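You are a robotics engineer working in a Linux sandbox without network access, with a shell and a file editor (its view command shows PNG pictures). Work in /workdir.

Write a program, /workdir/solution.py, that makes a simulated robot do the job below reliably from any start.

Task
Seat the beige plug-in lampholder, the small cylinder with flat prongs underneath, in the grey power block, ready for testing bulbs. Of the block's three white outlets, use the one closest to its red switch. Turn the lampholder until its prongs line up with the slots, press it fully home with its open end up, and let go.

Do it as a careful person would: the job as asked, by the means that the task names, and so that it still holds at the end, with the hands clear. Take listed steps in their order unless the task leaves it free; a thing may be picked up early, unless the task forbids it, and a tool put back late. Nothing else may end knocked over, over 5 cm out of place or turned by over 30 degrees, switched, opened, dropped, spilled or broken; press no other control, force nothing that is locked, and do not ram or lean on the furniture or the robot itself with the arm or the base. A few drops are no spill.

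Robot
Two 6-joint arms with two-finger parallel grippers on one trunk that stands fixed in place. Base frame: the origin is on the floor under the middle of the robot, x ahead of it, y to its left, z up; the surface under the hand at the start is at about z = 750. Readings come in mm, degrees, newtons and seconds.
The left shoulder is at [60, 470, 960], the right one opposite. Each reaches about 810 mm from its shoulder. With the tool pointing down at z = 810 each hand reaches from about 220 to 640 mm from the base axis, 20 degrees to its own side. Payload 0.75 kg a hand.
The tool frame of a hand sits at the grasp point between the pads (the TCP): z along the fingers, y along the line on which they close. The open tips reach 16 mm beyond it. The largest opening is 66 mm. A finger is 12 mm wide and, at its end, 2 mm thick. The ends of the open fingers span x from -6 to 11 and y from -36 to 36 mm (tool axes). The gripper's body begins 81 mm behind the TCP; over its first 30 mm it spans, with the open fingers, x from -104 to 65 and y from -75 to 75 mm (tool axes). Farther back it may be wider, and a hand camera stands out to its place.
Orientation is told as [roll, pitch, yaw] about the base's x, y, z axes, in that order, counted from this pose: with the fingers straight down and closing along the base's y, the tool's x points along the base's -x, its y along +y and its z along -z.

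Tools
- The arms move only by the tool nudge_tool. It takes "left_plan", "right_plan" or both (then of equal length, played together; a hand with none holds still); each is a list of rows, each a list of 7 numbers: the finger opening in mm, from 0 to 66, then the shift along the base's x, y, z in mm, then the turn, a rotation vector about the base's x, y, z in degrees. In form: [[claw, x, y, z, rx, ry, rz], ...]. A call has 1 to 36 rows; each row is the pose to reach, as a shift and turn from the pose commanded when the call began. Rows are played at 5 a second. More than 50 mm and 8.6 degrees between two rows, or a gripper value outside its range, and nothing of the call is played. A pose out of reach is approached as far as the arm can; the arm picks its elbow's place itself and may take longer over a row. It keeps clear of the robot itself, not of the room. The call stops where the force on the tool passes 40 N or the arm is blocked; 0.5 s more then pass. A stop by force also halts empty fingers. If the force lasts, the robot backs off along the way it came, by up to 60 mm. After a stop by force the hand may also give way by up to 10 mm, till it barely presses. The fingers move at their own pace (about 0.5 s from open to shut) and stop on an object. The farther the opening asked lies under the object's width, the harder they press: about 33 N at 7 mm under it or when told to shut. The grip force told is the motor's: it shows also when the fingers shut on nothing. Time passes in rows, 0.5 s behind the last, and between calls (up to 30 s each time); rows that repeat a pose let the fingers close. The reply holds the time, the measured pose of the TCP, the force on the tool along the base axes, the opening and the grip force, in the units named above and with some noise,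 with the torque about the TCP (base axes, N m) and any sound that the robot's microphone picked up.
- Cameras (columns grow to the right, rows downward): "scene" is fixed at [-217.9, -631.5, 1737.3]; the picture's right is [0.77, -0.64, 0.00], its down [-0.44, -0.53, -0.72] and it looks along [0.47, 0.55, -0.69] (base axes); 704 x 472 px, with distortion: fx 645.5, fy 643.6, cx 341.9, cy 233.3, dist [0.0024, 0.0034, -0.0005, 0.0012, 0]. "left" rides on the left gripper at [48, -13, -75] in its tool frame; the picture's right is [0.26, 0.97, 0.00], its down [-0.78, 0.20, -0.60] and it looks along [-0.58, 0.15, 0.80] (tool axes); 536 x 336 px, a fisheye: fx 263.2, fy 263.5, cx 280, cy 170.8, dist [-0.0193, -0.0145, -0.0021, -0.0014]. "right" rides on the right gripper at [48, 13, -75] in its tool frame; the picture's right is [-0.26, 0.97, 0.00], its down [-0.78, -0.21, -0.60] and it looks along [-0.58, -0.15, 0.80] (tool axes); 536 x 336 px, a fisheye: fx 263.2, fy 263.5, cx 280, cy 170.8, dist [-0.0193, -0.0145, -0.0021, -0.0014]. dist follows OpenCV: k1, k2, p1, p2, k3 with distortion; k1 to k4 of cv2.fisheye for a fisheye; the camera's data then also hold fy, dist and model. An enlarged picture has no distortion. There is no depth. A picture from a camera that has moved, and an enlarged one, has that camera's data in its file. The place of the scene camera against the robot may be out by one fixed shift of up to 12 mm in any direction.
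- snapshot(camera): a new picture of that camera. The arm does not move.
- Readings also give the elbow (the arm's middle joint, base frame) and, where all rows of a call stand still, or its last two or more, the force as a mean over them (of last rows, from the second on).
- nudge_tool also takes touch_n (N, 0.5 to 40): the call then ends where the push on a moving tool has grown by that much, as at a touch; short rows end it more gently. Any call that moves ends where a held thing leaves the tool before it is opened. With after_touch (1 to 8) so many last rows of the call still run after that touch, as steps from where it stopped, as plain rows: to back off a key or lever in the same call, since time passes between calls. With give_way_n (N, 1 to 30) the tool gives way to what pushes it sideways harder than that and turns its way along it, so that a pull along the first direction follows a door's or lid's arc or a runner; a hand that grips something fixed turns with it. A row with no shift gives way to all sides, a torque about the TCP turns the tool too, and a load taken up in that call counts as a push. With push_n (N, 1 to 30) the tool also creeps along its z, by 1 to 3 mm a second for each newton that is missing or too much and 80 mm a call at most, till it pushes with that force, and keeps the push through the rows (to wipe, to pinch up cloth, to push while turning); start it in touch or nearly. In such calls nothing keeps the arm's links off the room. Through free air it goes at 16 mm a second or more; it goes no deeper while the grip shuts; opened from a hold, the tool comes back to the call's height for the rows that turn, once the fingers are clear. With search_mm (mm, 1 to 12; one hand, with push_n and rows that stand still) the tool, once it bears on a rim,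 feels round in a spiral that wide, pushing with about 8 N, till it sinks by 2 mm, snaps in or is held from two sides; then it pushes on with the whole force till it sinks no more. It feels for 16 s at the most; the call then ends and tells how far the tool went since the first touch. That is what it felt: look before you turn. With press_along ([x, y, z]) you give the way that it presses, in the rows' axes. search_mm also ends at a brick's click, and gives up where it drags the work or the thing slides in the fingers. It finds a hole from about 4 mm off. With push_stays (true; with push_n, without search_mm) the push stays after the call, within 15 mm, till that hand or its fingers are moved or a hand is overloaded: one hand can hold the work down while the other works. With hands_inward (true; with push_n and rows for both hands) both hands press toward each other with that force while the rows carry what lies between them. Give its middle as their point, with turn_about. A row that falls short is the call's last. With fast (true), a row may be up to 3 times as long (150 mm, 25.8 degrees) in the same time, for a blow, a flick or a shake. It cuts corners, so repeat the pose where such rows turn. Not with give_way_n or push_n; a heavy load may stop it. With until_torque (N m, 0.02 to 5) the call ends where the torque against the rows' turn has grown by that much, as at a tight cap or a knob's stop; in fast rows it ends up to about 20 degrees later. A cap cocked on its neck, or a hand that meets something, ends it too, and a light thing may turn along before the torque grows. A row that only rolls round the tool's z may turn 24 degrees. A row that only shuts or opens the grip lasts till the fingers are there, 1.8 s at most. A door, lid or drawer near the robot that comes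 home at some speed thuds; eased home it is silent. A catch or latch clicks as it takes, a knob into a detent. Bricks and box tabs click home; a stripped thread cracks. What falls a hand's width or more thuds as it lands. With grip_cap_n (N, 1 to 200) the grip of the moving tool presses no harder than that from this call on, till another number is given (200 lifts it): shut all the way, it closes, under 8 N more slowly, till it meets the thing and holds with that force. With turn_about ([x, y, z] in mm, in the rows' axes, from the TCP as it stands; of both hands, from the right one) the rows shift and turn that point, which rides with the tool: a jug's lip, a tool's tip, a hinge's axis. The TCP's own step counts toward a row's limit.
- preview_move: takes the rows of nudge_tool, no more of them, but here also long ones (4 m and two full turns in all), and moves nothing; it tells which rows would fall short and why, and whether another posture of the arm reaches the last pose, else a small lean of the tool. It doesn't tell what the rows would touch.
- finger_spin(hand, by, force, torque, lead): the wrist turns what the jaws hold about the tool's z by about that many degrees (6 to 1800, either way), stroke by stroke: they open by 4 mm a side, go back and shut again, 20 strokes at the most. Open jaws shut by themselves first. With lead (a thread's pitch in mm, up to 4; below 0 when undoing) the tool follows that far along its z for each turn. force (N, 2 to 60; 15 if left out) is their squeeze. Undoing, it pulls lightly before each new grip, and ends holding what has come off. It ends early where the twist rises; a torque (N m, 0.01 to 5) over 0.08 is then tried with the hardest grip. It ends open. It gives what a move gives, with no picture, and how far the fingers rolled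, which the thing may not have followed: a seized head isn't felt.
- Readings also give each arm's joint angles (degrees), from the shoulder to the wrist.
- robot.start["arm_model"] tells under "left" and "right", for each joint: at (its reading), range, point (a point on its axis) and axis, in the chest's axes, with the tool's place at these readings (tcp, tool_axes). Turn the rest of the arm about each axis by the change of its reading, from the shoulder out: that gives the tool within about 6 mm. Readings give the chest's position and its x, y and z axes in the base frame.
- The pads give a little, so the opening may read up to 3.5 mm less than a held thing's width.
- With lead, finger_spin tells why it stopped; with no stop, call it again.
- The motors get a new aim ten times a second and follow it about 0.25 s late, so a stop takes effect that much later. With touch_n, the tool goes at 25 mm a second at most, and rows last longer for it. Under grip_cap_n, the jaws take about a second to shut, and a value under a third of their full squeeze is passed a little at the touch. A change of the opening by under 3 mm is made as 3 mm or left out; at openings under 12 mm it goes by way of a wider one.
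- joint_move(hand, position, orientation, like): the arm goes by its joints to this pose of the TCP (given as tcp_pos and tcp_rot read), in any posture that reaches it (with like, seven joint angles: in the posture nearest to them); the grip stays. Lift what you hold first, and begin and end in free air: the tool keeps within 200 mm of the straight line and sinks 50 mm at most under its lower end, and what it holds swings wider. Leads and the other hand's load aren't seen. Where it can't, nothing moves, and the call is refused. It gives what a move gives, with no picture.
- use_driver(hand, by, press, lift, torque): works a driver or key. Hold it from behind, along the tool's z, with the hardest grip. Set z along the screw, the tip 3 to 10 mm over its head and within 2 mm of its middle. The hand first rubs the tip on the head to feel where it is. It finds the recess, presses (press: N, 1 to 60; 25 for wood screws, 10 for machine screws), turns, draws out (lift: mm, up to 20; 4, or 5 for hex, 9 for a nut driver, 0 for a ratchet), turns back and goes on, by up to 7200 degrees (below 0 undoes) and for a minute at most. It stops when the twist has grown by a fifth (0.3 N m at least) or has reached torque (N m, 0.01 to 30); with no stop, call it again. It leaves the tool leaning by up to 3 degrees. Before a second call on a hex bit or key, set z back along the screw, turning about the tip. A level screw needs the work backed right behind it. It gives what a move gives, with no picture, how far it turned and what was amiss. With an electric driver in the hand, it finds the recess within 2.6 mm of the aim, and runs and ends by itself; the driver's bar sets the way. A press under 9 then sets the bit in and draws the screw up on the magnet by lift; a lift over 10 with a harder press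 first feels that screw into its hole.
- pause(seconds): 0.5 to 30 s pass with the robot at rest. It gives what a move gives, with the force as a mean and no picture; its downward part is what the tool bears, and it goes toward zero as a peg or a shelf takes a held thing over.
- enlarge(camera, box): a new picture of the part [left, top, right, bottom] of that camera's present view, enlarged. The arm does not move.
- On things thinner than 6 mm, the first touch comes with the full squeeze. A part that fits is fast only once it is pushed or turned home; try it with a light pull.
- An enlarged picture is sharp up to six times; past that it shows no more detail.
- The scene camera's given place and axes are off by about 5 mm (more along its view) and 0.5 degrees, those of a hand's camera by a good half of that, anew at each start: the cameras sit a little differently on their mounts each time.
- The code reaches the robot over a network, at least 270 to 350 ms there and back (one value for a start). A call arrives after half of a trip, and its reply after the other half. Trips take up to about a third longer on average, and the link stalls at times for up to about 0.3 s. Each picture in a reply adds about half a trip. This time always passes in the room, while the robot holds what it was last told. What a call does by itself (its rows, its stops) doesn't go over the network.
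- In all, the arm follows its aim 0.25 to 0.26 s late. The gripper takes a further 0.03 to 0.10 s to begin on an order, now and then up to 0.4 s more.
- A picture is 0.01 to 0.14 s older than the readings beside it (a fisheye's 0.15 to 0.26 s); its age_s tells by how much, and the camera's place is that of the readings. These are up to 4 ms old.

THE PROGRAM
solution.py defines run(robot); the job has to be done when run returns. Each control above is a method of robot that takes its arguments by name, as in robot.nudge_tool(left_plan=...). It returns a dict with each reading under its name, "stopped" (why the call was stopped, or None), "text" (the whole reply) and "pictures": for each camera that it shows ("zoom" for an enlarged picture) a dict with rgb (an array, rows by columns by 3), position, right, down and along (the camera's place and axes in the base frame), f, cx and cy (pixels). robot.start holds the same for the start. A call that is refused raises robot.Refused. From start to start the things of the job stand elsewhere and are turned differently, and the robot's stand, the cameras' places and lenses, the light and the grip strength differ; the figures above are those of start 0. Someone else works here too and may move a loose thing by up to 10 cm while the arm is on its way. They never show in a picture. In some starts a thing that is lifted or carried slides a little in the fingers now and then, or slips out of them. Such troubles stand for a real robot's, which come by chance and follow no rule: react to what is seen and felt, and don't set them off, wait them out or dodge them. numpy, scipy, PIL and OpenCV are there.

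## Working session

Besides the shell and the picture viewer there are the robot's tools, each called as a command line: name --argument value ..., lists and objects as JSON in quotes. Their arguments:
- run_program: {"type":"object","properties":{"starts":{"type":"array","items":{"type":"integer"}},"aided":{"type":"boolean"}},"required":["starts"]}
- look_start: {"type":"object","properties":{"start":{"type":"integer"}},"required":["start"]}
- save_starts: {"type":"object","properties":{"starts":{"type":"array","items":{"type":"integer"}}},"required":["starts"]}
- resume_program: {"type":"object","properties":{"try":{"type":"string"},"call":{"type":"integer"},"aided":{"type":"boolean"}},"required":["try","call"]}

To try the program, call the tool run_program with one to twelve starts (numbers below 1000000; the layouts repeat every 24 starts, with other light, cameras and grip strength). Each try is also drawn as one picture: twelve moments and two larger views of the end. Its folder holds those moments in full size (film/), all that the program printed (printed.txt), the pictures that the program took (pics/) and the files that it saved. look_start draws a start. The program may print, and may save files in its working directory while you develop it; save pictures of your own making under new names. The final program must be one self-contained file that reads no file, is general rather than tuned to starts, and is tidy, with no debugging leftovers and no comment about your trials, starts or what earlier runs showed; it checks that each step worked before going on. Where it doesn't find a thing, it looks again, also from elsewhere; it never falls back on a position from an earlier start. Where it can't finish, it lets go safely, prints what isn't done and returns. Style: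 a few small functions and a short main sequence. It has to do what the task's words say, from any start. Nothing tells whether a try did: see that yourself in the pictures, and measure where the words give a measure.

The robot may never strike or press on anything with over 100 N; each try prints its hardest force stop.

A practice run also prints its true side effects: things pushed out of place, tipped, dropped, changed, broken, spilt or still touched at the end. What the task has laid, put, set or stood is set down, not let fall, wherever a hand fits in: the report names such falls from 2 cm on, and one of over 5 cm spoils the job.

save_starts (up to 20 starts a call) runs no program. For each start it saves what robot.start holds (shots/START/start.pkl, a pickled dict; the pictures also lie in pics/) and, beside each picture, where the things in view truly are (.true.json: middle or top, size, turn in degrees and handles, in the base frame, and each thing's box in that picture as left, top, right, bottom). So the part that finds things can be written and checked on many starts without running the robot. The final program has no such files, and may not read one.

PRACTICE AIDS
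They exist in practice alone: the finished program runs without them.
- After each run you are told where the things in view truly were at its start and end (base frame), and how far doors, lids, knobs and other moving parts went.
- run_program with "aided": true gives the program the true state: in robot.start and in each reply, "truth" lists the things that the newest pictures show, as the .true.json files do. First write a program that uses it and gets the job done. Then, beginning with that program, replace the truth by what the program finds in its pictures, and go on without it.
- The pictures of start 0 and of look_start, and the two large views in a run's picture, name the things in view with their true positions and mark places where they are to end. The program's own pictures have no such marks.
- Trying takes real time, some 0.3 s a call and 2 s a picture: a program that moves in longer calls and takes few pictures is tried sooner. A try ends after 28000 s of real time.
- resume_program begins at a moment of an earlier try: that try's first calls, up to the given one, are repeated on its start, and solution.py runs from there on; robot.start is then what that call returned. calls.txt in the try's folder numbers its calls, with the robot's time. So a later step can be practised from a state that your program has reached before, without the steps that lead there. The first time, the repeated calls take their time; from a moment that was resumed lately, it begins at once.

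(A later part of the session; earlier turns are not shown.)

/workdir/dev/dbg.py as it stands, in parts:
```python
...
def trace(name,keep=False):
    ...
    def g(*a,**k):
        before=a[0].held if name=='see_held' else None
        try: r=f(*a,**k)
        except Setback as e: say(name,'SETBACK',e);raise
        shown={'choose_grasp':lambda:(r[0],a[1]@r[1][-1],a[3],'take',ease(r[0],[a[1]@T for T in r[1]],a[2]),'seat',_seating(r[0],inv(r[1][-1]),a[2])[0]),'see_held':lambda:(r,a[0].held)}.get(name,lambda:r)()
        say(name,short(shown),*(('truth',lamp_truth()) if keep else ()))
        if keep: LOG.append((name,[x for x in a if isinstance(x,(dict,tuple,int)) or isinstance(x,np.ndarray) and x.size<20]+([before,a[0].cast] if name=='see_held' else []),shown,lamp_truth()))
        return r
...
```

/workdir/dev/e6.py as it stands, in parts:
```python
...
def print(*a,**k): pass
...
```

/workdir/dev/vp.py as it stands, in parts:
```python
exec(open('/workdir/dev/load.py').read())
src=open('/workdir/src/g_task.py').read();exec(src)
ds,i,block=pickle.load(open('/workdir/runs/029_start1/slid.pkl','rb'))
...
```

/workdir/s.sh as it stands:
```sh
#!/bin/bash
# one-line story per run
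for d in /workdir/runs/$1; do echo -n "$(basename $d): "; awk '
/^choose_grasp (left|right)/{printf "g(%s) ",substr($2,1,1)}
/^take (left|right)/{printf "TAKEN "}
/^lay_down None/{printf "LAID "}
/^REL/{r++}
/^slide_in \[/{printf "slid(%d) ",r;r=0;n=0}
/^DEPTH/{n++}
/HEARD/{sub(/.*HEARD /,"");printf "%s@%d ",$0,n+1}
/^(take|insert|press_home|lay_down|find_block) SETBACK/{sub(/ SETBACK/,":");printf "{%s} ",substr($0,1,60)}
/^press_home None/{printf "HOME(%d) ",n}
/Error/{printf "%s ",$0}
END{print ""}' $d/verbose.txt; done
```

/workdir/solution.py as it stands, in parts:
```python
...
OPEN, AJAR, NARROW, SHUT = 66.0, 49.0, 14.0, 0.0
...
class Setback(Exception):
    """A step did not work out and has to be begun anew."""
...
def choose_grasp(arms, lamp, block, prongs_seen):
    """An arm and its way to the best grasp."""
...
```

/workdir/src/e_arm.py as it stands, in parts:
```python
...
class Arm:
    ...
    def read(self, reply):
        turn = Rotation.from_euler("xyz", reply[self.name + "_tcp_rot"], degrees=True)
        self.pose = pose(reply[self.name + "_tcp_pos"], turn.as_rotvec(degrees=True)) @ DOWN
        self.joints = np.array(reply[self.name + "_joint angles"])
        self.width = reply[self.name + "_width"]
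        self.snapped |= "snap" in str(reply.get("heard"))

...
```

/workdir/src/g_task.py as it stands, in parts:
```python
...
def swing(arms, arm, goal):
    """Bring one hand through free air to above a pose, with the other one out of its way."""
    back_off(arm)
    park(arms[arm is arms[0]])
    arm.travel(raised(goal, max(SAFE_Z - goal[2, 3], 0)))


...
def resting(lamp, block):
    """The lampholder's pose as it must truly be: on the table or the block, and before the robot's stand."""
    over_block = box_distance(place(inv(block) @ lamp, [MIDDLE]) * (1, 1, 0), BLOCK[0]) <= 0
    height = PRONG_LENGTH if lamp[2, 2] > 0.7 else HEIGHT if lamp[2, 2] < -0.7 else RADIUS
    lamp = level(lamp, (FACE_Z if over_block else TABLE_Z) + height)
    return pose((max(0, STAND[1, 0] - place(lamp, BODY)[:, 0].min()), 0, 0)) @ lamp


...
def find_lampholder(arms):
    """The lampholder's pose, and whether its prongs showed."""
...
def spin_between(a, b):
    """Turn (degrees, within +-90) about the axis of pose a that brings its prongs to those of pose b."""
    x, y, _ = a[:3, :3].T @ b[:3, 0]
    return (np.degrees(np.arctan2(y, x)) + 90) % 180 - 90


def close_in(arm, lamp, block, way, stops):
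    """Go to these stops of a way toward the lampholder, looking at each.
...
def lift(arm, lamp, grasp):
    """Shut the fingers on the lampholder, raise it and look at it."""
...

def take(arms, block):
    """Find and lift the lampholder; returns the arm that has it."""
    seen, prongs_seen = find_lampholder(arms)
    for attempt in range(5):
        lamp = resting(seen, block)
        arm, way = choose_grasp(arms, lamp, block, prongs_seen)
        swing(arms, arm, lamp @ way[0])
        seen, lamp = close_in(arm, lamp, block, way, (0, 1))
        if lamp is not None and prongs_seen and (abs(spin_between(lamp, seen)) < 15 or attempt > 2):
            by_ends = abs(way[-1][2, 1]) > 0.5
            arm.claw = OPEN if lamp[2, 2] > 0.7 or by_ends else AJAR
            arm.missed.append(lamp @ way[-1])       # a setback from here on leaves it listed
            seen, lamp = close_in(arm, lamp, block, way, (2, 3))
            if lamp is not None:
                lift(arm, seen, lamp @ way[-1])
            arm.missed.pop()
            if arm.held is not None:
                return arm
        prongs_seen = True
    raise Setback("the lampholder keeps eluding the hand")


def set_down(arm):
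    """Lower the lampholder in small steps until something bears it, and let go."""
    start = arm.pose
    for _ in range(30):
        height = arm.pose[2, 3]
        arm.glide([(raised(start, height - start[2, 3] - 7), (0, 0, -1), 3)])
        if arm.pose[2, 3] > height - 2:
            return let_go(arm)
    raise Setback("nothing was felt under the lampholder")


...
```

run_program --starts '[135,139,140,141,142,143]' --aided true

```text
start 135: the program ran to its end; ended at 156 s after 98 calls; force stops 0; side effects: none; picture: runs/060_start135/film.png
truly, at the start (base frame, mm): plug-in lampholder middle [375.0, -35.0, 778.0], turned -112.0 degrees; right bench outlet middle [490.0, 5.0, 781.0], turned -90.0 degrees; dimmer knob middle [490.0, -163.0, 797.0], turned to 135.0 degrees (shut -135.0, open 135.0); reset button middle [480.0, -34.0, 792.0], slid to -0.0 (shut 0.0, open 3.0); power block switch middle [490.0, -92.0, 794.0], turned to -12.0 degrees (shut -12.0, open 12.0); pliers middle [433.0, -199.0, 758.0], turned 88.0 degrees; test button middle [500.0, -34.0, 792.0], slid to -0.0 (shut 0.0, open 3.0); insulating tape middle [500.0, -272.0, 759.0], turned -90.0 degrees; battery cap middle [575.0, 123.0, 759.0], turned 99.0 degrees; voltage pen button middle [588.0, 36.0, 770.0], slid to -0.0 (shut 0.0, open 2.0); voltage pen middle [585.0, 50.0, 759.0], turned 99.0 degrees; outlet tester middle [578.0, 209.0, 763.0], turned -107.0 degrees; cross screwdriver middle [595.0, -175.0, 765.0], turned -84.0 degrees
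truly, at the end (base frame, mm): plug-in lampholder middle [490.0, 5.0, 803.0], turned -88.0 degrees; right bench outlet middle [490.0, 5.0, 781.0], turned -90.0 degrees; reset button middle [480.0, -34.0, 792.0], slid to -0.0 (shut 0.0, open 3.0); test button middle [500.0, -34.0, 792.0], slid to -0.0 (shut 0.0, open 3.0); voltage pen button middle [588.0, 36.0, 770.0], slid to -0.0 (shut 0.0, open 2.0); power block switch middle [490.0, -92.0, 794.0], turned to -12.0 degrees (shut -12.0, open 12.0); voltage pen middle [585.0, 50.0, 759.0], turned 99.0 degrees; battery cap middle [575.0, 123.0, 759.0], turned 99.0 degrees; outlet tester middle [578.0, 209.0, 763.0], turned -107.0 degrees; dimmer knob middle [490.0, -163.0, 797.0], turned to 135.0 degrees (shut -135.0, open 135.0); chrome cover plate middle [700.0, -30.0, 760.0], turned -90.0 degrees; cross screwdriver middle [595.0, -175.0, 765.0], turned -84.0 degrees; pliers middle [433.0, -199.0, 758.0], turned 88.0 degrees; insulating tape middle [500.0, -272.0, 759.0], turned -90.0 degrees; sponge middle [600.0, -470.0, 816.0]; parts dish middle [840.0, 95.0, 771.0], turned -90.0 degrees
truly, parts that move: dimmer knob turns from -135 (shut) to 135 (open) degrees: 135 at the start, 135 to 135 on the way, 135 at the end; reset button slides from 0 (shut) to 3 (open) mm: -0 at the start, -0 to -0 on the way, -0 at the end; power block switch turns from -12 (shut) to 12 (open) degrees: -12 at the start, -12 to -12 on the way, -12 at the end; test button slides from 0 (shut) to 3 (open) mm: -0 at the start, -0 to -0 on the way, -0 at the end; voltage pen button slides from 0 (shut) to 2 (open) mm: -0 at the start, -0 to -0 on the way, -0 at the end; fourth lampholder turns from -2 (shut) to 2 (open) degrees: 0 at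 the start, 0 to 0 on the way, 0 at the end
The lampholder is plugged in.

start 139: the program ran to its end; ended at 115 s after 74 calls; force stops 0; side effects: none; picture: runs/060_start139/film.png
truly, at the start (base frame, mm): plug-in lampholder middle [375.0, 40.0, 778.0], turned 106.0 degrees; right bench outlet middle [490.0, -95.0, 781.0], turned -90.0 degrees; reset button middle [480.0, -134.0, 792.0], slid to -0.0 (shut 0.0, open 3.0); power block switch middle [490.0, -192.0, 794.0], turned to -12.0 degrees (shut -12.0, open 12.0); test button middle [500.0, -134.0, 792.0], slid to -0.0 (shut 0.0, open 3.0); dimmer knob middle [490.0, -263.0, 797.0], turned to 135.0 degrees (shut -135.0, open 135.0); pliers middle [433.0, -299.0, 758.0], turned 88.0 degrees; outlet tester middle [578.0, 109.0, 763.0], turned -107.0 degrees; battery cap middle [575.0, 23.0, 759.0], turned 99.0 degrees
truly, at the end (base frame, mm): plug-in lampholder middle [490.0, -95.0, 803.0], turned 90.0 degrees; right bench outlet middle [490.0, -95.0, 781.0], turned -90.0 degrees; reset button middle [480.0, -134.0, 792.0], slid to -0.0 (shut 0.0, open 3.0); test button middle [500.0, -134.0, 792.0], slid to -0.0 (shut 0.0, open 3.0); power block switch middle [490.0, -192.0, 794.0], turned to -12.0 degrees (shut -12.0, open 12.0); voltage pen button middle [588.0, -64.0, 770.0], slid to -0.0 (shut 0.0, open 2.0); voltage pen middle [585.0, -50.0, 759.0], turned 99.0 degrees; cross screwdriver middle [595.0, -275.0, 765.0], turned -84.0 degrees; battery cap middle [575.0, 23.0, 759.0], turned 99.0 degrees; chrome cover plate middle [700.0, -130.0, 760.0], turned -90.0 degrees; outlet tester middle [578.0, 109.0, 763.0], turned -107.0 degrees; fourth lampholder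 middle [529.0, 403.0, 767.0], turned to 0.0 degrees (shut -2.0, open 2.0); extension cord middle [442.0, 488.0, 754.0]; neutral cord tail middle [431.0, 535.0, 753.0]; extension cord plug middle [506.0, 512.0, 760.0], turned -121.0 degrees; live cord tail middle [447.0, 551.0, 753.0]
truly, parts that move: reset button slides from 0 (shut) to 3 (open) mm: -0 at the start, -0 to -0 on the way, -0 at the end; power block switch turns from -12 (shut) to 12 (open) degrees: -12 at the start, -12 to -12 on the way, -12 at the end; test button slides from 0 (shut) to 3 (open) mm: -0 at the start, -0 to -0 on the way, -0 at the end; dimmer knob turns from -135 (shut) to 135 (open) degrees: 135 at the start, 135 to 135 on the way, 135 at the end; fourth lampholder turns from -2 (shut) to 2 (open) degrees: 0 at the start, 0 to 0 on the way, 0 at the end; third lampholder turns from -2 (shut) to 2 (open) degrees: 0 at the start, 0 to 0 on the way, 0 at the end; voltage pen button slides from 0 (shut) to 2 (open) mm: -0 at the start, -0 to -0 on the way, -0 at the end
The lampholder is plugged in.

start 140: the program ran to its end; ended at 131 s after 78 calls; force stops 0; side effects: none; picture: runs/060_start140/film.png
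truly, at the start (base frame, mm): plug-in lampholder middle [385.0, -8.0, 778.0], turned -60.0 degrees; right bench outlet middle [540.0, 5.0, 781.0], turned -90.0 degrees; power block switch middle [540.0, -92.0, 794.0], turned to -12.0 degrees (shut -12.0, open 12.0); dimmer knob middle [540.0, -163.0, 797.0], turned to 135.0 degrees (shut -135.0, open 135.0); reset button middle [530.0, -34.0, 792.0], slid to -0.0 (shut 0.0, open 3.0); pliers middle [483.0, -199.0, 758.0], turned 88.0 degrees; test button middle [550.0, -34.0, 792.0], slid to -0.0 (shut 0.0, open 3.0); insulating tape middle [550.0, -272.0, 759.0], turned -90.0 degrees; battery cap middle [625.0, 123.0, 759.0], turned 99.0 degrees; outlet tester middle [628.0, 209.0, 763.0], turned -107.0 degrees; voltage pen button middle [638.0, 36.0, 770.0], slid to -0.0 (shut 0.0, open 2.0); voltage pen middle [635.0, 50.0, 759.0], turned 99.0 degrees; cross screwdriver middle [645.0, -175.0, 765.0], turned -84.0 degrees
truly, at the end (base frame, mm): plug-in lampholder middle [539.0, 5.0, 803.0], turned 89.0 degrees; right bench outlet middle [540.0, 5.0, 781.0], turned -90.0 degrees; reset button middle [530.0, -34.0, 792.0], slid to -0.0 (shut 0.0, open 3.0); test button middle [550.0, -34.0, 792.0], slid to -0.0 (shut 0.0, open 3.0); power block switch middle [540.0, -92.0, 794.0], turned to -12.0 degrees (shut -12.0, open 12.0); voltage pen button middle [638.0, 36.0, 770.0], slid to -0.0 (shut 0.0, open 2.0); voltage pen middle [635.0, 50.0, 759.0], turned 99.0 degrees; battery cap middle [625.0, 123.0, 759.0], turned 99.0 degrees; dimmer knob middle [540.0, -163.0, 797.0], turned to 135.0 degrees (shut -135.0, open 135.0); outlet tester middle [628.0, 209.0, 763.0], turned -107.0 degrees; pliers middle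 [483.0, -199.0, 758.0], turned 88.0 degrees; cross screwdriver middle [645.0, -175.0, 765.0], turned -84.0 degrees; chrome cover plate middle [750.0, -30.0, 760.0], turned -90.0 degrees; insulating tape middle [550.0, -272.0, 759.0], turned -90.0 degrees; sponge middle [650.0, -470.0, 816.0]; parts dish middle [890.0, 95.0, 771.0], turned -90.0 degrees
truly, parts that move: power block switch turns from -12 (shut) to 12 (open) degrees: -12 at the start, -12 to -12 on the way, -12 at the end; dimmer knob turns from -135 (shut) to 135 (open) degrees: 135 at the start, 135 to 135 on the way, 135 at the end; reset button slides from 0 (shut) to 3 (open) mm: -0 at the start, -0 to -0 on the way, -0 at the end; test button slides from 0 (shut) to 3 (open) mm: -0 at the start, -0 to -0 on the way, -0 at the end; voltage pen button slides from 0 (shut) to 2 (open) mm: -0 at the start, -0 to -0 on the way, -0 at the end; fourth lampholder turns from -2 (shut) to 2 (open) degrees: 0 at the start, 0 to 0 on the way, 0 at the end
The lampholder is plugged in.

start 141: the program ran to its end; ended at 135 s after 90 calls; force stops 0; side effects: none; picture: runs/060_start141/film.png
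truly, at the start (base frame, mm): plug-in lampholder middle [344.0, -108.0, 778.0], turned -119.0 degrees; right bench outlet middle [540.0, -45.0, 781.0], turned -90.0 degrees; reset button middle [530.0, -84.0, 792.0], slid to -0.0 (shut 0.0, open 3.0); dimmer knob middle [540.0, -213.0, 797.0], turned to 135.0 degrees (shut -135.0, open 135.0); test button middle [550.0, -84.0, 792.0], slid to -0.0 (shut 0.0, open 3.0); pliers middle [483.0, -249.0, 758.0], turned 88.0 degrees; power block switch middle [540.0, -142.0, 794.0], turned to -12.0 degrees (shut -12.0, open 12.0); battery cap middle [625.0, 73.0, 759.0], turned 99.0 degrees; insulating tape middle [550.0, -322.0, 759.0], turned -90.0 degrees; outlet tester middle [628.0, 159.0, 763.0], turned -107.0 degrees; voltage pen middle [635.0, 0.0, 759.0], turned 99.0 degrees
truly, at the end (base frame, mm): plug-in lampholder middle [539.0, -45.0, 803.0], turned 91.0 degrees; right bench outlet middle [540.0, -45.0, 781.0], turned -90.0 degrees; reset button middle [530.0, -84.0, 792.0], slid to -0.0 (shut 0.0, open 3.0); test button middle [550.0, -84.0, 792.0], slid to -0.0 (shut 0.0, open 3.0); power block switch middle [540.0, -142.0, 794.0], turned to -12.0 degrees (shut -12.0, open 12.0); dimmer knob middle [540.0, -213.0, 797.0], turned to 135.0 degrees (shut -135.0, open 135.0); voltage pen button middle [638.0, -14.0, 770.0], slid to -0.0 (shut 0.0, open 2.0); voltage pen middle [635.0, 0.0, 759.0], turned 99.0 degrees; battery cap middle [625.0, 73.0, 759.0], turned 99.0 degrees; pliers middle [483.0, -249.0, 758.0], turned 88.0 degrees; cross screwdriver middle [645.0, -225.0, 765.0], turned -84.0 degrees; outlet tester middle [628.0, 159.0, 763.0], turned -107.0 degrees; chrome cover plate middle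 [750.0, -80.0, 760.0], turned -90.0 degrees; insulating tape middle [550.0, -322.0, 759.0], turned -90.0 degrees; fourth lampholder middle [579.0, 453.0, 767.0], turned to 0.0 degrees (shut -2.0, open 2.0); split cord end middle [488.0, 538.0, 752.0], turned -90.0 degrees
truly, parts that move: reset button slides from 0 (shut) to 3 (open) mm: -0 at the start, -0 to -0 on the way, -0 at the end; dimmer knob turns from -135 (shut) to 135 (open) degrees: 135 at the start, 135 to 135 on the way, 135 at the end; test button slides from 0 (shut) to 3 (open) mm: -0 at the start, -0 to -0 on the way, -0 at the end; power block switch turns from -12 (shut) to 12 (open) degrees: -12 at the start, -12 to -12 on the way, -12 at the end; fourth lampholder turns from -2 (shut) to 2 (open) degrees: 0 at the start, 0 to 0 on the way, 0 at the end; voltage pen button slides from 0 (shut) to 2 (open) mm: -0 at the start, -0 to -0 on the way, -0 at the end
The lampholder is plugged in.

start 142: the program ran to its end; ended at 121 s after 72 calls; force stops 0; side effects: none; picture: runs/060_start142/film.png
truly, at the start (base frame, mm): plug-in lampholder middle [316.0, 99.0, 778.0], turned 11.0 degrees; right bench outlet middle [490.0, -45.0, 781.0], turned -90.0 degrees; reset button middle [480.0, -84.0, 792.0], slid to -0.0 (shut 0.0, open 3.0); power block switch middle [490.0, -142.0, 794.0], turned to -12.0 degrees (shut -12.0, open 12.0); test button middle [500.0, -84.0, 792.0], slid to -0.0 (shut 0.0, open 3.0); outlet tester middle [578.0, 159.0, 763.0], turned -107.0 degrees; dimmer knob middle [490.0, -213.0, 797.0], turned to 135.0 degrees (shut -135.0, open 135.0); battery cap middle [575.0, 73.0, 759.0], turned 99.0 degrees; pliers middle [433.0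, -249.0, 758.0], turned 88.0 degrees; voltage pen middle [585.0, 0.0, 759.0], turned 99.0 degrees; extension cord middle [442.0, 538.0, 754.0]; split cord end middle [438.0, 538.0, 752.0], turned -90.0 degrees; insulating tape middle [500.0, -322.0, 759.0], turned -90.0 degrees
truly, at the end (base frame, mm): plug-in lampholder middle [489.0, -45.0, 803.0], turned 89.0 degrees; right bench outlet middle [490.0, -45.0, 781.0], turned -90.0 degrees; reset button middle [480.0, -84.0, 792.0], slid to -0.0 (shut 0.0, open 3.0); test button middle [500.0, -84.0, 792.0], slid to -0.0 (shut 0.0, open 3.0); voltage pen button middle [588.0, -14.0, 770.0], slid to -0.0 (shut 0.0, open 2.0); voltage pen middle [585.0, 0.0, 759.0], turned 99.0 degrees; power block switch middle [490.0, -142.0, 794.0], turned to -12.0 degrees (shut -12.0, open 12.0); battery cap middle [575.0, 73.0, 759.0], turned 99.0 degrees; outlet tester middle [578.0, 159.0, 763.0], turned -107.0 degrees; dimmer knob middle [490.0, -213.0, 797.0], turned to 135.0 degrees (shut -135.0, open 135.0); chrome cover plate middle [700.0, -80.0, 760.0], turned -90.0 degrees; pliers middle [433.0, -249.0, 758.0], turned 88.0 degrees; cross screwdriver middle [595.0, -225.0, 765.0], turned -84.0 degrees; insulating tape middle [500.0, -322.0, 759.0], turned -90.0 degrees; sponge middle [600.0, -520.0, 816.0]; parts dish middle [840.0, 45.0, 771.0], turned -90.0 degrees
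truly, parts that move: reset button slides from 0 (shut) to 3 (open) mm: -0 at the start, -0 to -0 on the way, -0 at the end; power block switch turns from -12 (shut) to 12 (open) degrees: -12 at the start, -12 to -12 on the way, -12 at the end; test button slides from 0 (shut) to 3 (open) mm: -0 at the start, -0 to -0 on the way, -0 at the end; dimmer knob turns from -135 (shut) to 135 (open) degrees: 135 at the start, 135 to 135 on the way, 135 at the end; third lampholder turns from -2 (shut) to 2 (open) degrees: 0 at the start, 0 to 0 on the way, 0 at the end; voltage pen button slides from 0 (shut) to 2 (open) mm: -0 at the start, -0 to -0 on the way, -0 at the end
The lampholder is plugged in.

start 143: the program ran to its end; ended at 115 s after 71 calls; force stops 0; side effects: none; picture: runs/060_start143/film.png
truly, at the start (base frame, mm): plug-in lampholder middle [228.0, -120.0, 778.0], turned -96.0 degrees; right bench outlet middle [490.0, -95.0, 781.0], turned -90.0 degrees; dimmer knob middle [490.0, -263.0, 797.0], turned to 135.0 degrees (shut -135.0, open 135.0); pliers middle [433.0, -299.0, 758.0], turned 88.0 degrees; power block switch middle [490.0, -192.0, 794.0], turned to -12.0 degrees (shut -12.0, open 12.0); insulating tape middle [500.0, -372.0, 759.0], turned -90.0 degrees; reset button middle [480.0, -134.0, 792.0], slid to -0.0 (shut 0.0, open 3.0); test button middle [500.0, -134.0, 792.0], slid to -0.0 (shut 0.0, open 3.0); cross screwdriver middle [595.0, -275.0, 765.0], turned -84.0 degrees; sponge middle [600.0, -570.0, 816.0]; voltage pen button middle [588.0, -64.0, 770.0], slid to -0.0 (shut 0.0, open 2.0); voltage pen middle [585.0, -50.0, 759.0], turned 99.0 degrees; battery cap middle [575.0, 23.0, 759.0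], turned 99.0 degrees; chrome cover plate middle [700.0, -130.0, 760.0], turned -90.0 degrees; outlet tester middle [578.0, 109.0, 763.0], turned -107.0 degrees; glass cleaner trigger middle [814.0, -524.0, 1025.0], turned to -0.0 degrees (shut 0.0, open 20.0)
truly, at the end (base frame, mm): plug-in lampholder middle [489.0, -95.0, 803.0], turned 91.0 degrees; right bench outlet middle [490.0, -95.0, 781.0], turned -90.0 degrees; reset button middle [480.0, -134.0, 792.0], slid to -0.0 (shut 0.0, open 3.0); test button middle [500.0, -134.0, 792.0], slid to -0.0 (shut 0.0, open 3.0); power block switch middle [490.0, -192.0, 794.0], turned to -12.0 degrees (shut -12.0, open 12.0); dimmer knob middle [490.0, -263.0, 797.0], turned to 135.0 degrees (shut -135.0, open 135.0); voltage pen button middle [588.0, -64.0, 770.0], slid to -0.0 (shut 0.0, open 2.0); voltage pen middle [585.0, -50.0, 759.0], turned 99.0 degrees; battery cap middle [575.0, 23.0, 759.0], turned 99.0 degrees; pliers middle [433.0, -299.0, 758.0], turned 88.0 degrees; cross screwdriver middle [595.0, -275.0, 765.0], turned -84.0 degrees; outlet tester middle [578.0, 109.0, 763.0], turned -107.0 degrees; chrome cover plate middle [700.0, -130.0, 760.0], turned -90.0 degrees; insulating tape middle [500.0, -372.0, 759.0], turned -90.0 degrees; extension cord middle [442.0, 488.0, 754.0]; neutral cord tail middle [431.0, 535.0, 753.0]
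truly, parts that move: dimmer knob turns from -135 (shut) to 135 (open) degrees: 135 at the start, 135 to 135 on the way, 135 at the end; power block switch turns from -12 (shut) to 12 (open) degrees: -12 at the start, -12 to -12 on the way, -12 at the end; reset button slides from 0 (shut) to 3 (open) mm: -0 at the start, -0 to -0 on the way, -0 at the end; test button slides from 0 (shut) to 3 (open) mm: -0 at the start, -0 to -0 on the way, -0 at the end; voltage pen button slides from 0 (shut) to 2 (open) mm: -0 at the start, -0 to -0 on the way, -0 at the end; glass cleaner trigger turns from 0 (shut) to 20 (open) degrees: -0 at the start, -0 to -0 on the way, -0 at the end
The lampholder is plugged in.
```

```bash
cd /workdir && ./s.sh '060*'
```

```text
060_start135: g(r) g(l) TAKEN slid(3) snap@16 HOME(20) 
060_start139: g(l) g(r) TAKEN slid(3) snap@9 HOME(11) 
060_start140: g(r) g(l) TAKEN slid(3) snap@10 HOME(12) 
060_start141: g(r) g(r) TAKEN slid(3) snap@9 HOME(11) 
060_start142: g(l) g(l) TAKEN slid(3) snap@10 HOME(12) 
060_start143: g(r) g(r) TAKEN slid(3) snap@8 HOME(10) 
```

```bash
cd /workdir && python3 - <<'EOF'
import glob,re,numpy as np
out=[]
for d in sorted(glob.glob('/workdir/runs/04[0-3]*')+glob.glob('/workdir/runs/05[069]*')+glob.glob('/workdir/runs/06*')):
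    try: L=open(d+'/verbose.txt').read().split('\n')
    except Exception: continue
    idx=[i for i,l in enumerate(L) if l.startswith('choose_grasp')]
    if len(idx)<2 or 'False' not in L[idx[0]]: continue
    r=[]
    for l in L[idx[0]:idx[1]]:
        m=re.match(r'see_resting .*yaw(-?\d+)\] ([\d.]+) (-?[\d.]+) truth \(\[(.*)\], (-?[\d.]+), (\d+)',l)
        if m: r.append(('%4.0f'%((float(m[1])-90-float(m[5])+90+90)%180-90) if int(m[6])<10 else ' lie')+'/%3.0f'%float(m[3]))
    out.append(d[-12:]+' '+' '.join(r[1:]))
for i in range(0,len(out),3): print(' | '.join(o.ljust(32) for o in out[i:i+3]))
EOF
```

```text
/042_start12    1/ 69    2/ 82   | /042_start20    3/ 66    3/ 82   | /042_start22   78/  0           
/042_start28   -2/ 43  lie/  0  lie/114  lie/303  lie/153 | s/042_start7   -2/ 69   -1/ 82   | /043_start22   -7/ 66   -9/ 68  
/043_start46   -5/ 82   -7/ 81   | /043_start50   -1/ 70   -1/ 86   | /043_start52   -5/ 42    4/  1  
/043_start62    6/ 90    5/ 91   | /043_start64    5/ 88    1/118   | 050_start101    2/ 71    1/ 95  
050_start102    6/ 24  lie/ 54   | 050_start105   -4/ 38   -5/ 39   | 050_start106    2/ 38    2/ 40  
050_start107    5/ 27    5/ 31   | 050_start109    2/ 83    2/ 94   | 056_start120    6/ 30  lie/  0  lie/ 82  lie/ 95
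056_start121   -1/ 52    0/ 60   | 056_start123   -3/ 76   -1/ 79   | 056_start128   -1/ 39   -8/ 12  
056_start129   -6/ 50  lie/  0   | 056_start132    3/ 65    1/ 84   | 059_start133    1/ 79    2/ 92  
059_start134    5/ 78    5/ 86   | 059_start135    7/ 87  lie/  0   | 059_start136    2/ 94    2/120  
059_start137  lie/294            | 059_start138  lie/ 61            | 060_start135    5/ 87   10/ 67  
060_start139   -1/ 52   -1/ 44   | 060_start140    4/ 68  lie/112   | 060_start141    6/ 66    6/ 75  
060_start142   -5/ 73   -6/ 78   | 060_start143    7/ 63    5/ 76  
```

```bash
cd /workdir && cat runs/0[3-6]*/printed.txt | cut -c1-110 | sed 's/[0-9]\+/N/g' | sort | uniq -c | sort -rn | head -30; grep -h -o "HEARD .*" runs/0[3-6]*/verbose.txt | sort | uniq -c
```

```text
     66 The lampholder is plugged in.
     16 Setback: the lampholder does not show where it should be
     12 Setback: stopped in row N (right hand): the force on the tool passed its limit at N N (the readings are from 
     11 Setback: no arm can reach the lampholder
      8 home N
      7 Setback: it found no way there; nothing moved
      6 Setback: the lampholder keeps eluding the hand
      6   File "solution.py", line N, in run
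      5 Setback: stopped in row N (left hand): the force on the tool passed its limit at N N (the readings are from a
      5 
      4 WALL N ([N.N, -N.N, N.N], N.N, N) call N
      4 Setback: the outlet does not show under the lampholder
      4 Setback: the lampholder is not on its outlet
      4 Setback: the lampholder is no longer where it was
      4 Setback: stopped in row N (left hand): the held thing left the tool; the commanded pose is now the measured on
      4 N.N [N.N, N.N, N.N] [-N.N, -N.N, N.N] [N.N, N.N, -N.N] [N.N, N.N, N.N] [N.N, N.N, N.N, N.N, -N
      3 Traceback (most recent call last):
      3 Setback: the fingers closed on nothing
      3 Not done: the lampholder is not seated in the outlet
      3     try: _run(Proxy(robot))
      3          ~~~~^^^^^^^^^^^^^^
      2 N.N [N.N, N.N, N.N] [-N.N, -N.N, N.N] [N.N, N.N, -N.N] [N.N, N.N, N.N] [N.N, N.N, N.N, N.N, 
      2 N.N [N.N, N.N, N.N] [-N.N, -N.N, N.N] [-N.N, -N.N, N.N] [-N.N, -N.N, -N.N] [N.N, N.N, N.N, N.N,
      2 <run_path>.Setback: the lampholder is no longer where it was
      2   File "solution.py", line N, in play
      2   File "solution.py", line N, in look_again
      2   File "solution.py", line N, in g
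      2   File "solution.py", line N, in follow
      2     ~~~~~~~~~^^^^^^^^^^^^^^^^^^^^^^^^^^^^^^^^^^^^^^^^^^^^^^^^^^^^^^^^^^^^^^^^
      2     self.play([self.tool_pose(before + lead), self.tool_pose(wanted + lead)])
      1 HEARD click, click, click
     74 HEARD snap
```

```bash
cd /workdir && grep -l "left the tool" runs/0[3-6]*/printed.txt; grep -l "click" runs/0[3-6]*/verbose.txt; for f in $(grep -l "left the tool" runs/0[3-6]*/verbose.txt); do echo $f; grep -B2 -A3 "nudge.*left the tool" $f | sed 's/   */ /g; s/\.0\([],]\)/\1/g; s/ step \[[^]]*\]//; s/ q \[[^]]*\]//' | cut -c1-170 | head -7; done; ./s.sh '04[0-2]*'
```

```text
runs/035_start15/printed.txt
runs/038_start22/printed.txt
runs/042_start28/printed.txt
runs/035_start15/verbose.txt
runs/035_start15/verbose.txt
 122 nudge l 179.6 -> [483.4, 21.3, 828.9] [-2.7, -43, -69.4] F [6.1, -3.7, 0.8] w 33.5 stopped in row 4 (left hand): the force on the tool passed its limit at 40 N (the 
lay_down SETBACK stopped in row 4 (left hand): the force on the tool passed its limit at 40 N (the readings are from after the stop); the commanded pose is now the measur
 123 nudge l 181.9 -> [483.6, 23.6, 889.5] [-4.5, -41.4, -67.4] F [0.1, -1, -1.3] w 0.0 stopped in row 4 (left hand): the held thing left the tool; the commanded pose is 
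lay_down SETBACK stopped in row 4 (left hand): the held thing left the tool; the commanded pose is now the measured one
 124 nudge l 183.9 -> [483.5, 23.7, 889.6] [-4.4, -41.3, -67.5] F [-7.1, 5.9, -2.2] w 66.0 
 125 nudge l 185.8 -> [478.5, 39.8, 924.2] [-5.1, -40.5, -67.2] F [16.8, -14.1, -3.7] w 66.0 
--
runs/038_start22/verbose.txt
see_resting [[323.6 68. 766.3] z[ 2. 100. 0.] yaw179] 0.80 30.26 truth ([334, 84, 768], 4, 90)
 42 nudge l 64.7 -> [323.9, 97.7, 769.5] [0.7, 36.4, 89.6] F [0.9, 1, 4.7] w 34.2 
 43 nudge l 67.5 -> [324.5, 98.9, 822] [0.6, 36.2, 89.8] F [-1.9, 0.3, 1.6] w 0.0 stopped in row 7 (left hand): the held thing left the tool; the commanded pose is now th
take SETBACK stopped in row 7 (left hand): the held thing left the tool; the commanded pose is now the measured one
 44 nudge l 69.5 -> [324.6, 98.7, 822.2] [0.5, 36.3, 89.7] F [-2.5, 0.9, 1.1] w 65.8 
 45 nudge l 71.5 -> [325.1, 122.1, 860.1] [0.8, 36.1, 90.2] F [9.6, -9, -8.5] w 65.8 
runs/042_start28/verbose.txt
see_resting [[352.6 -20.3 764.1] z[51. 86. 2.] yaw156] 0.77 85.11 truth ([367, -3, 768], -26, 90)
 77 nudge l 115.5 -> [367.4, 4, 769.2] [-6.5, 35.7, 55.6] F [-6.3, 6.4, 5.2] w 34.5 
 78 nudge l 118.1 -> [370.9, 1.7, 828] [-7.8, 36, 55] F [3.7, -2.6, -0.3] w 0.0 stopped in row 7 (left hand): the held thing left the tool; the commanded pose is now the 
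take SETBACK stopped in row 7 (left hand): the held thing left the tool; the commanded pose is now the measured one
 79 nudge l 120.2 -> [370.9, 1.7, 828.1] [-7.8, 36, 54.9] F [-3.4, 1.7, -0.6] w 65.6 
 80 nudge l 122.2 -> [377.5, 22.2, 864.9] [-7.5, 35.9, 55] F [14.4, -15.4, -6.3] w 65.6 
--
040_start20: snap@13 
041_start20: snap@17 
042_start12: g(l) g(l) TAKEN slid(3) snap@11 HOME(13) 
042_start20: g(r) g(r) TAKEN slid(3) snap@11 HOME(13) 
042_start22: g(l) g(r) {take: the lampholder is no longer where it was} g(l) {take: no arm can reach the lampholder} g(l) {take: no arm can reach the lampholder} g(l) {take: no arm can reach the lampholder} g(l) {take: no arm can reach the lampholder} g(l) {take: no arm can reach the lampholder} g(l) {take: no arm can reach the lampholder} g(l) {take: no arm can reach the lampholder} g(l) {take: no arm can reach the lampholder} g(l) {take: no arm can reach the lampholder} 
042_start28: g(l) {take: the lampholder is no longer where it was} g(l) TAKEN LAID g(l) {take: stopped in row 7 (left hand): the held thing left the } g(l) {take: stopped in row 6 (left hand): the held thing left the } g(l) g(l) TAKEN LAID g(r) TAKEN slid(3) snap@10 HOME(12) 
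042_start7: g(r) g(r) TAKEN slid(3) snap@9 HOME(11) 
```

```bash
cd /workdir && cp -r src src_060 && python3 - <<'EOF'
p='src/g_task.py';s=open(p).read()
old=s[s.index('def take(arms, block):'):s.index('def set_down(')]
new='''def see_prongs(arms, block, lamp):
    """The lampholder as it shows from low beside it, since from above its body hides the prongs."""
    arm, way = choose_grasp(arms, lamp, block, prongs_seen=False)
    swing(arms, arm, lamp @ way[0])
    return close_in(arm, lamp, block, way, stops=(0,))[0]


def take(arms, block):
    """Find and lift the lampholder; returns the arm that has it."""
    seen, prongs_seen = find_lampholder(arms)
    if not prongs_seen:
        seen = see_prongs(arms, block, resting(seen, block))
    for attempt in range(5):
        lamp = resting(seen, block)
        arm, way = choose_grasp(arms, lamp, block, prongs_seen=True)
        swing(arms, arm, lamp @ way[0])
        seen, lamp = close_in(arm, lamp, block, way, stops=(0, 1))
        if lamp is None or abs(spin_between(lamp, seen)) > 15 and attempt < 3:
            continue
        by_ends = abs(way[-1][2, 1]) > 0.5
        arm.claw = OPEN if lamp[2, 2] > 0.7 or by_ends else AJAR
        arm.missed.append(lamp @ way[-1])       # a setback from here on leaves it listed
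        seen, lamp = close_in(arm, lamp, block, way, stops=(2, 3))
        if lamp is not None:
            lift(arm, seen, lamp @ way[-1])
        arm.missed.pop()
        if arm.held is not None:
            return arm
    raise Setback("the lampholder keeps eluding the hand")


'''
s=s.replace(old,new)
open(p,'w').write(s)
EOF
python3 - <<'EOF'
p='/workdir/dev/dbg.py';s=open(p).read()
s=s.replace("(r[0],a[1]@r[1][-1],a[3],'take'","(r[0],a[1]@r[1][-1],k.get('prongs_seen'),'take'")
open(p,'w').write(s)
EOF
awk 'length>120' src/*.py; cat src/*.py > solution.py; python3 -m pyflakes solution.py 2>&1 | head; wc solution.py
```

```text
python3.13: No module named pyflakes
 1100  6933 52042 solution.py
```

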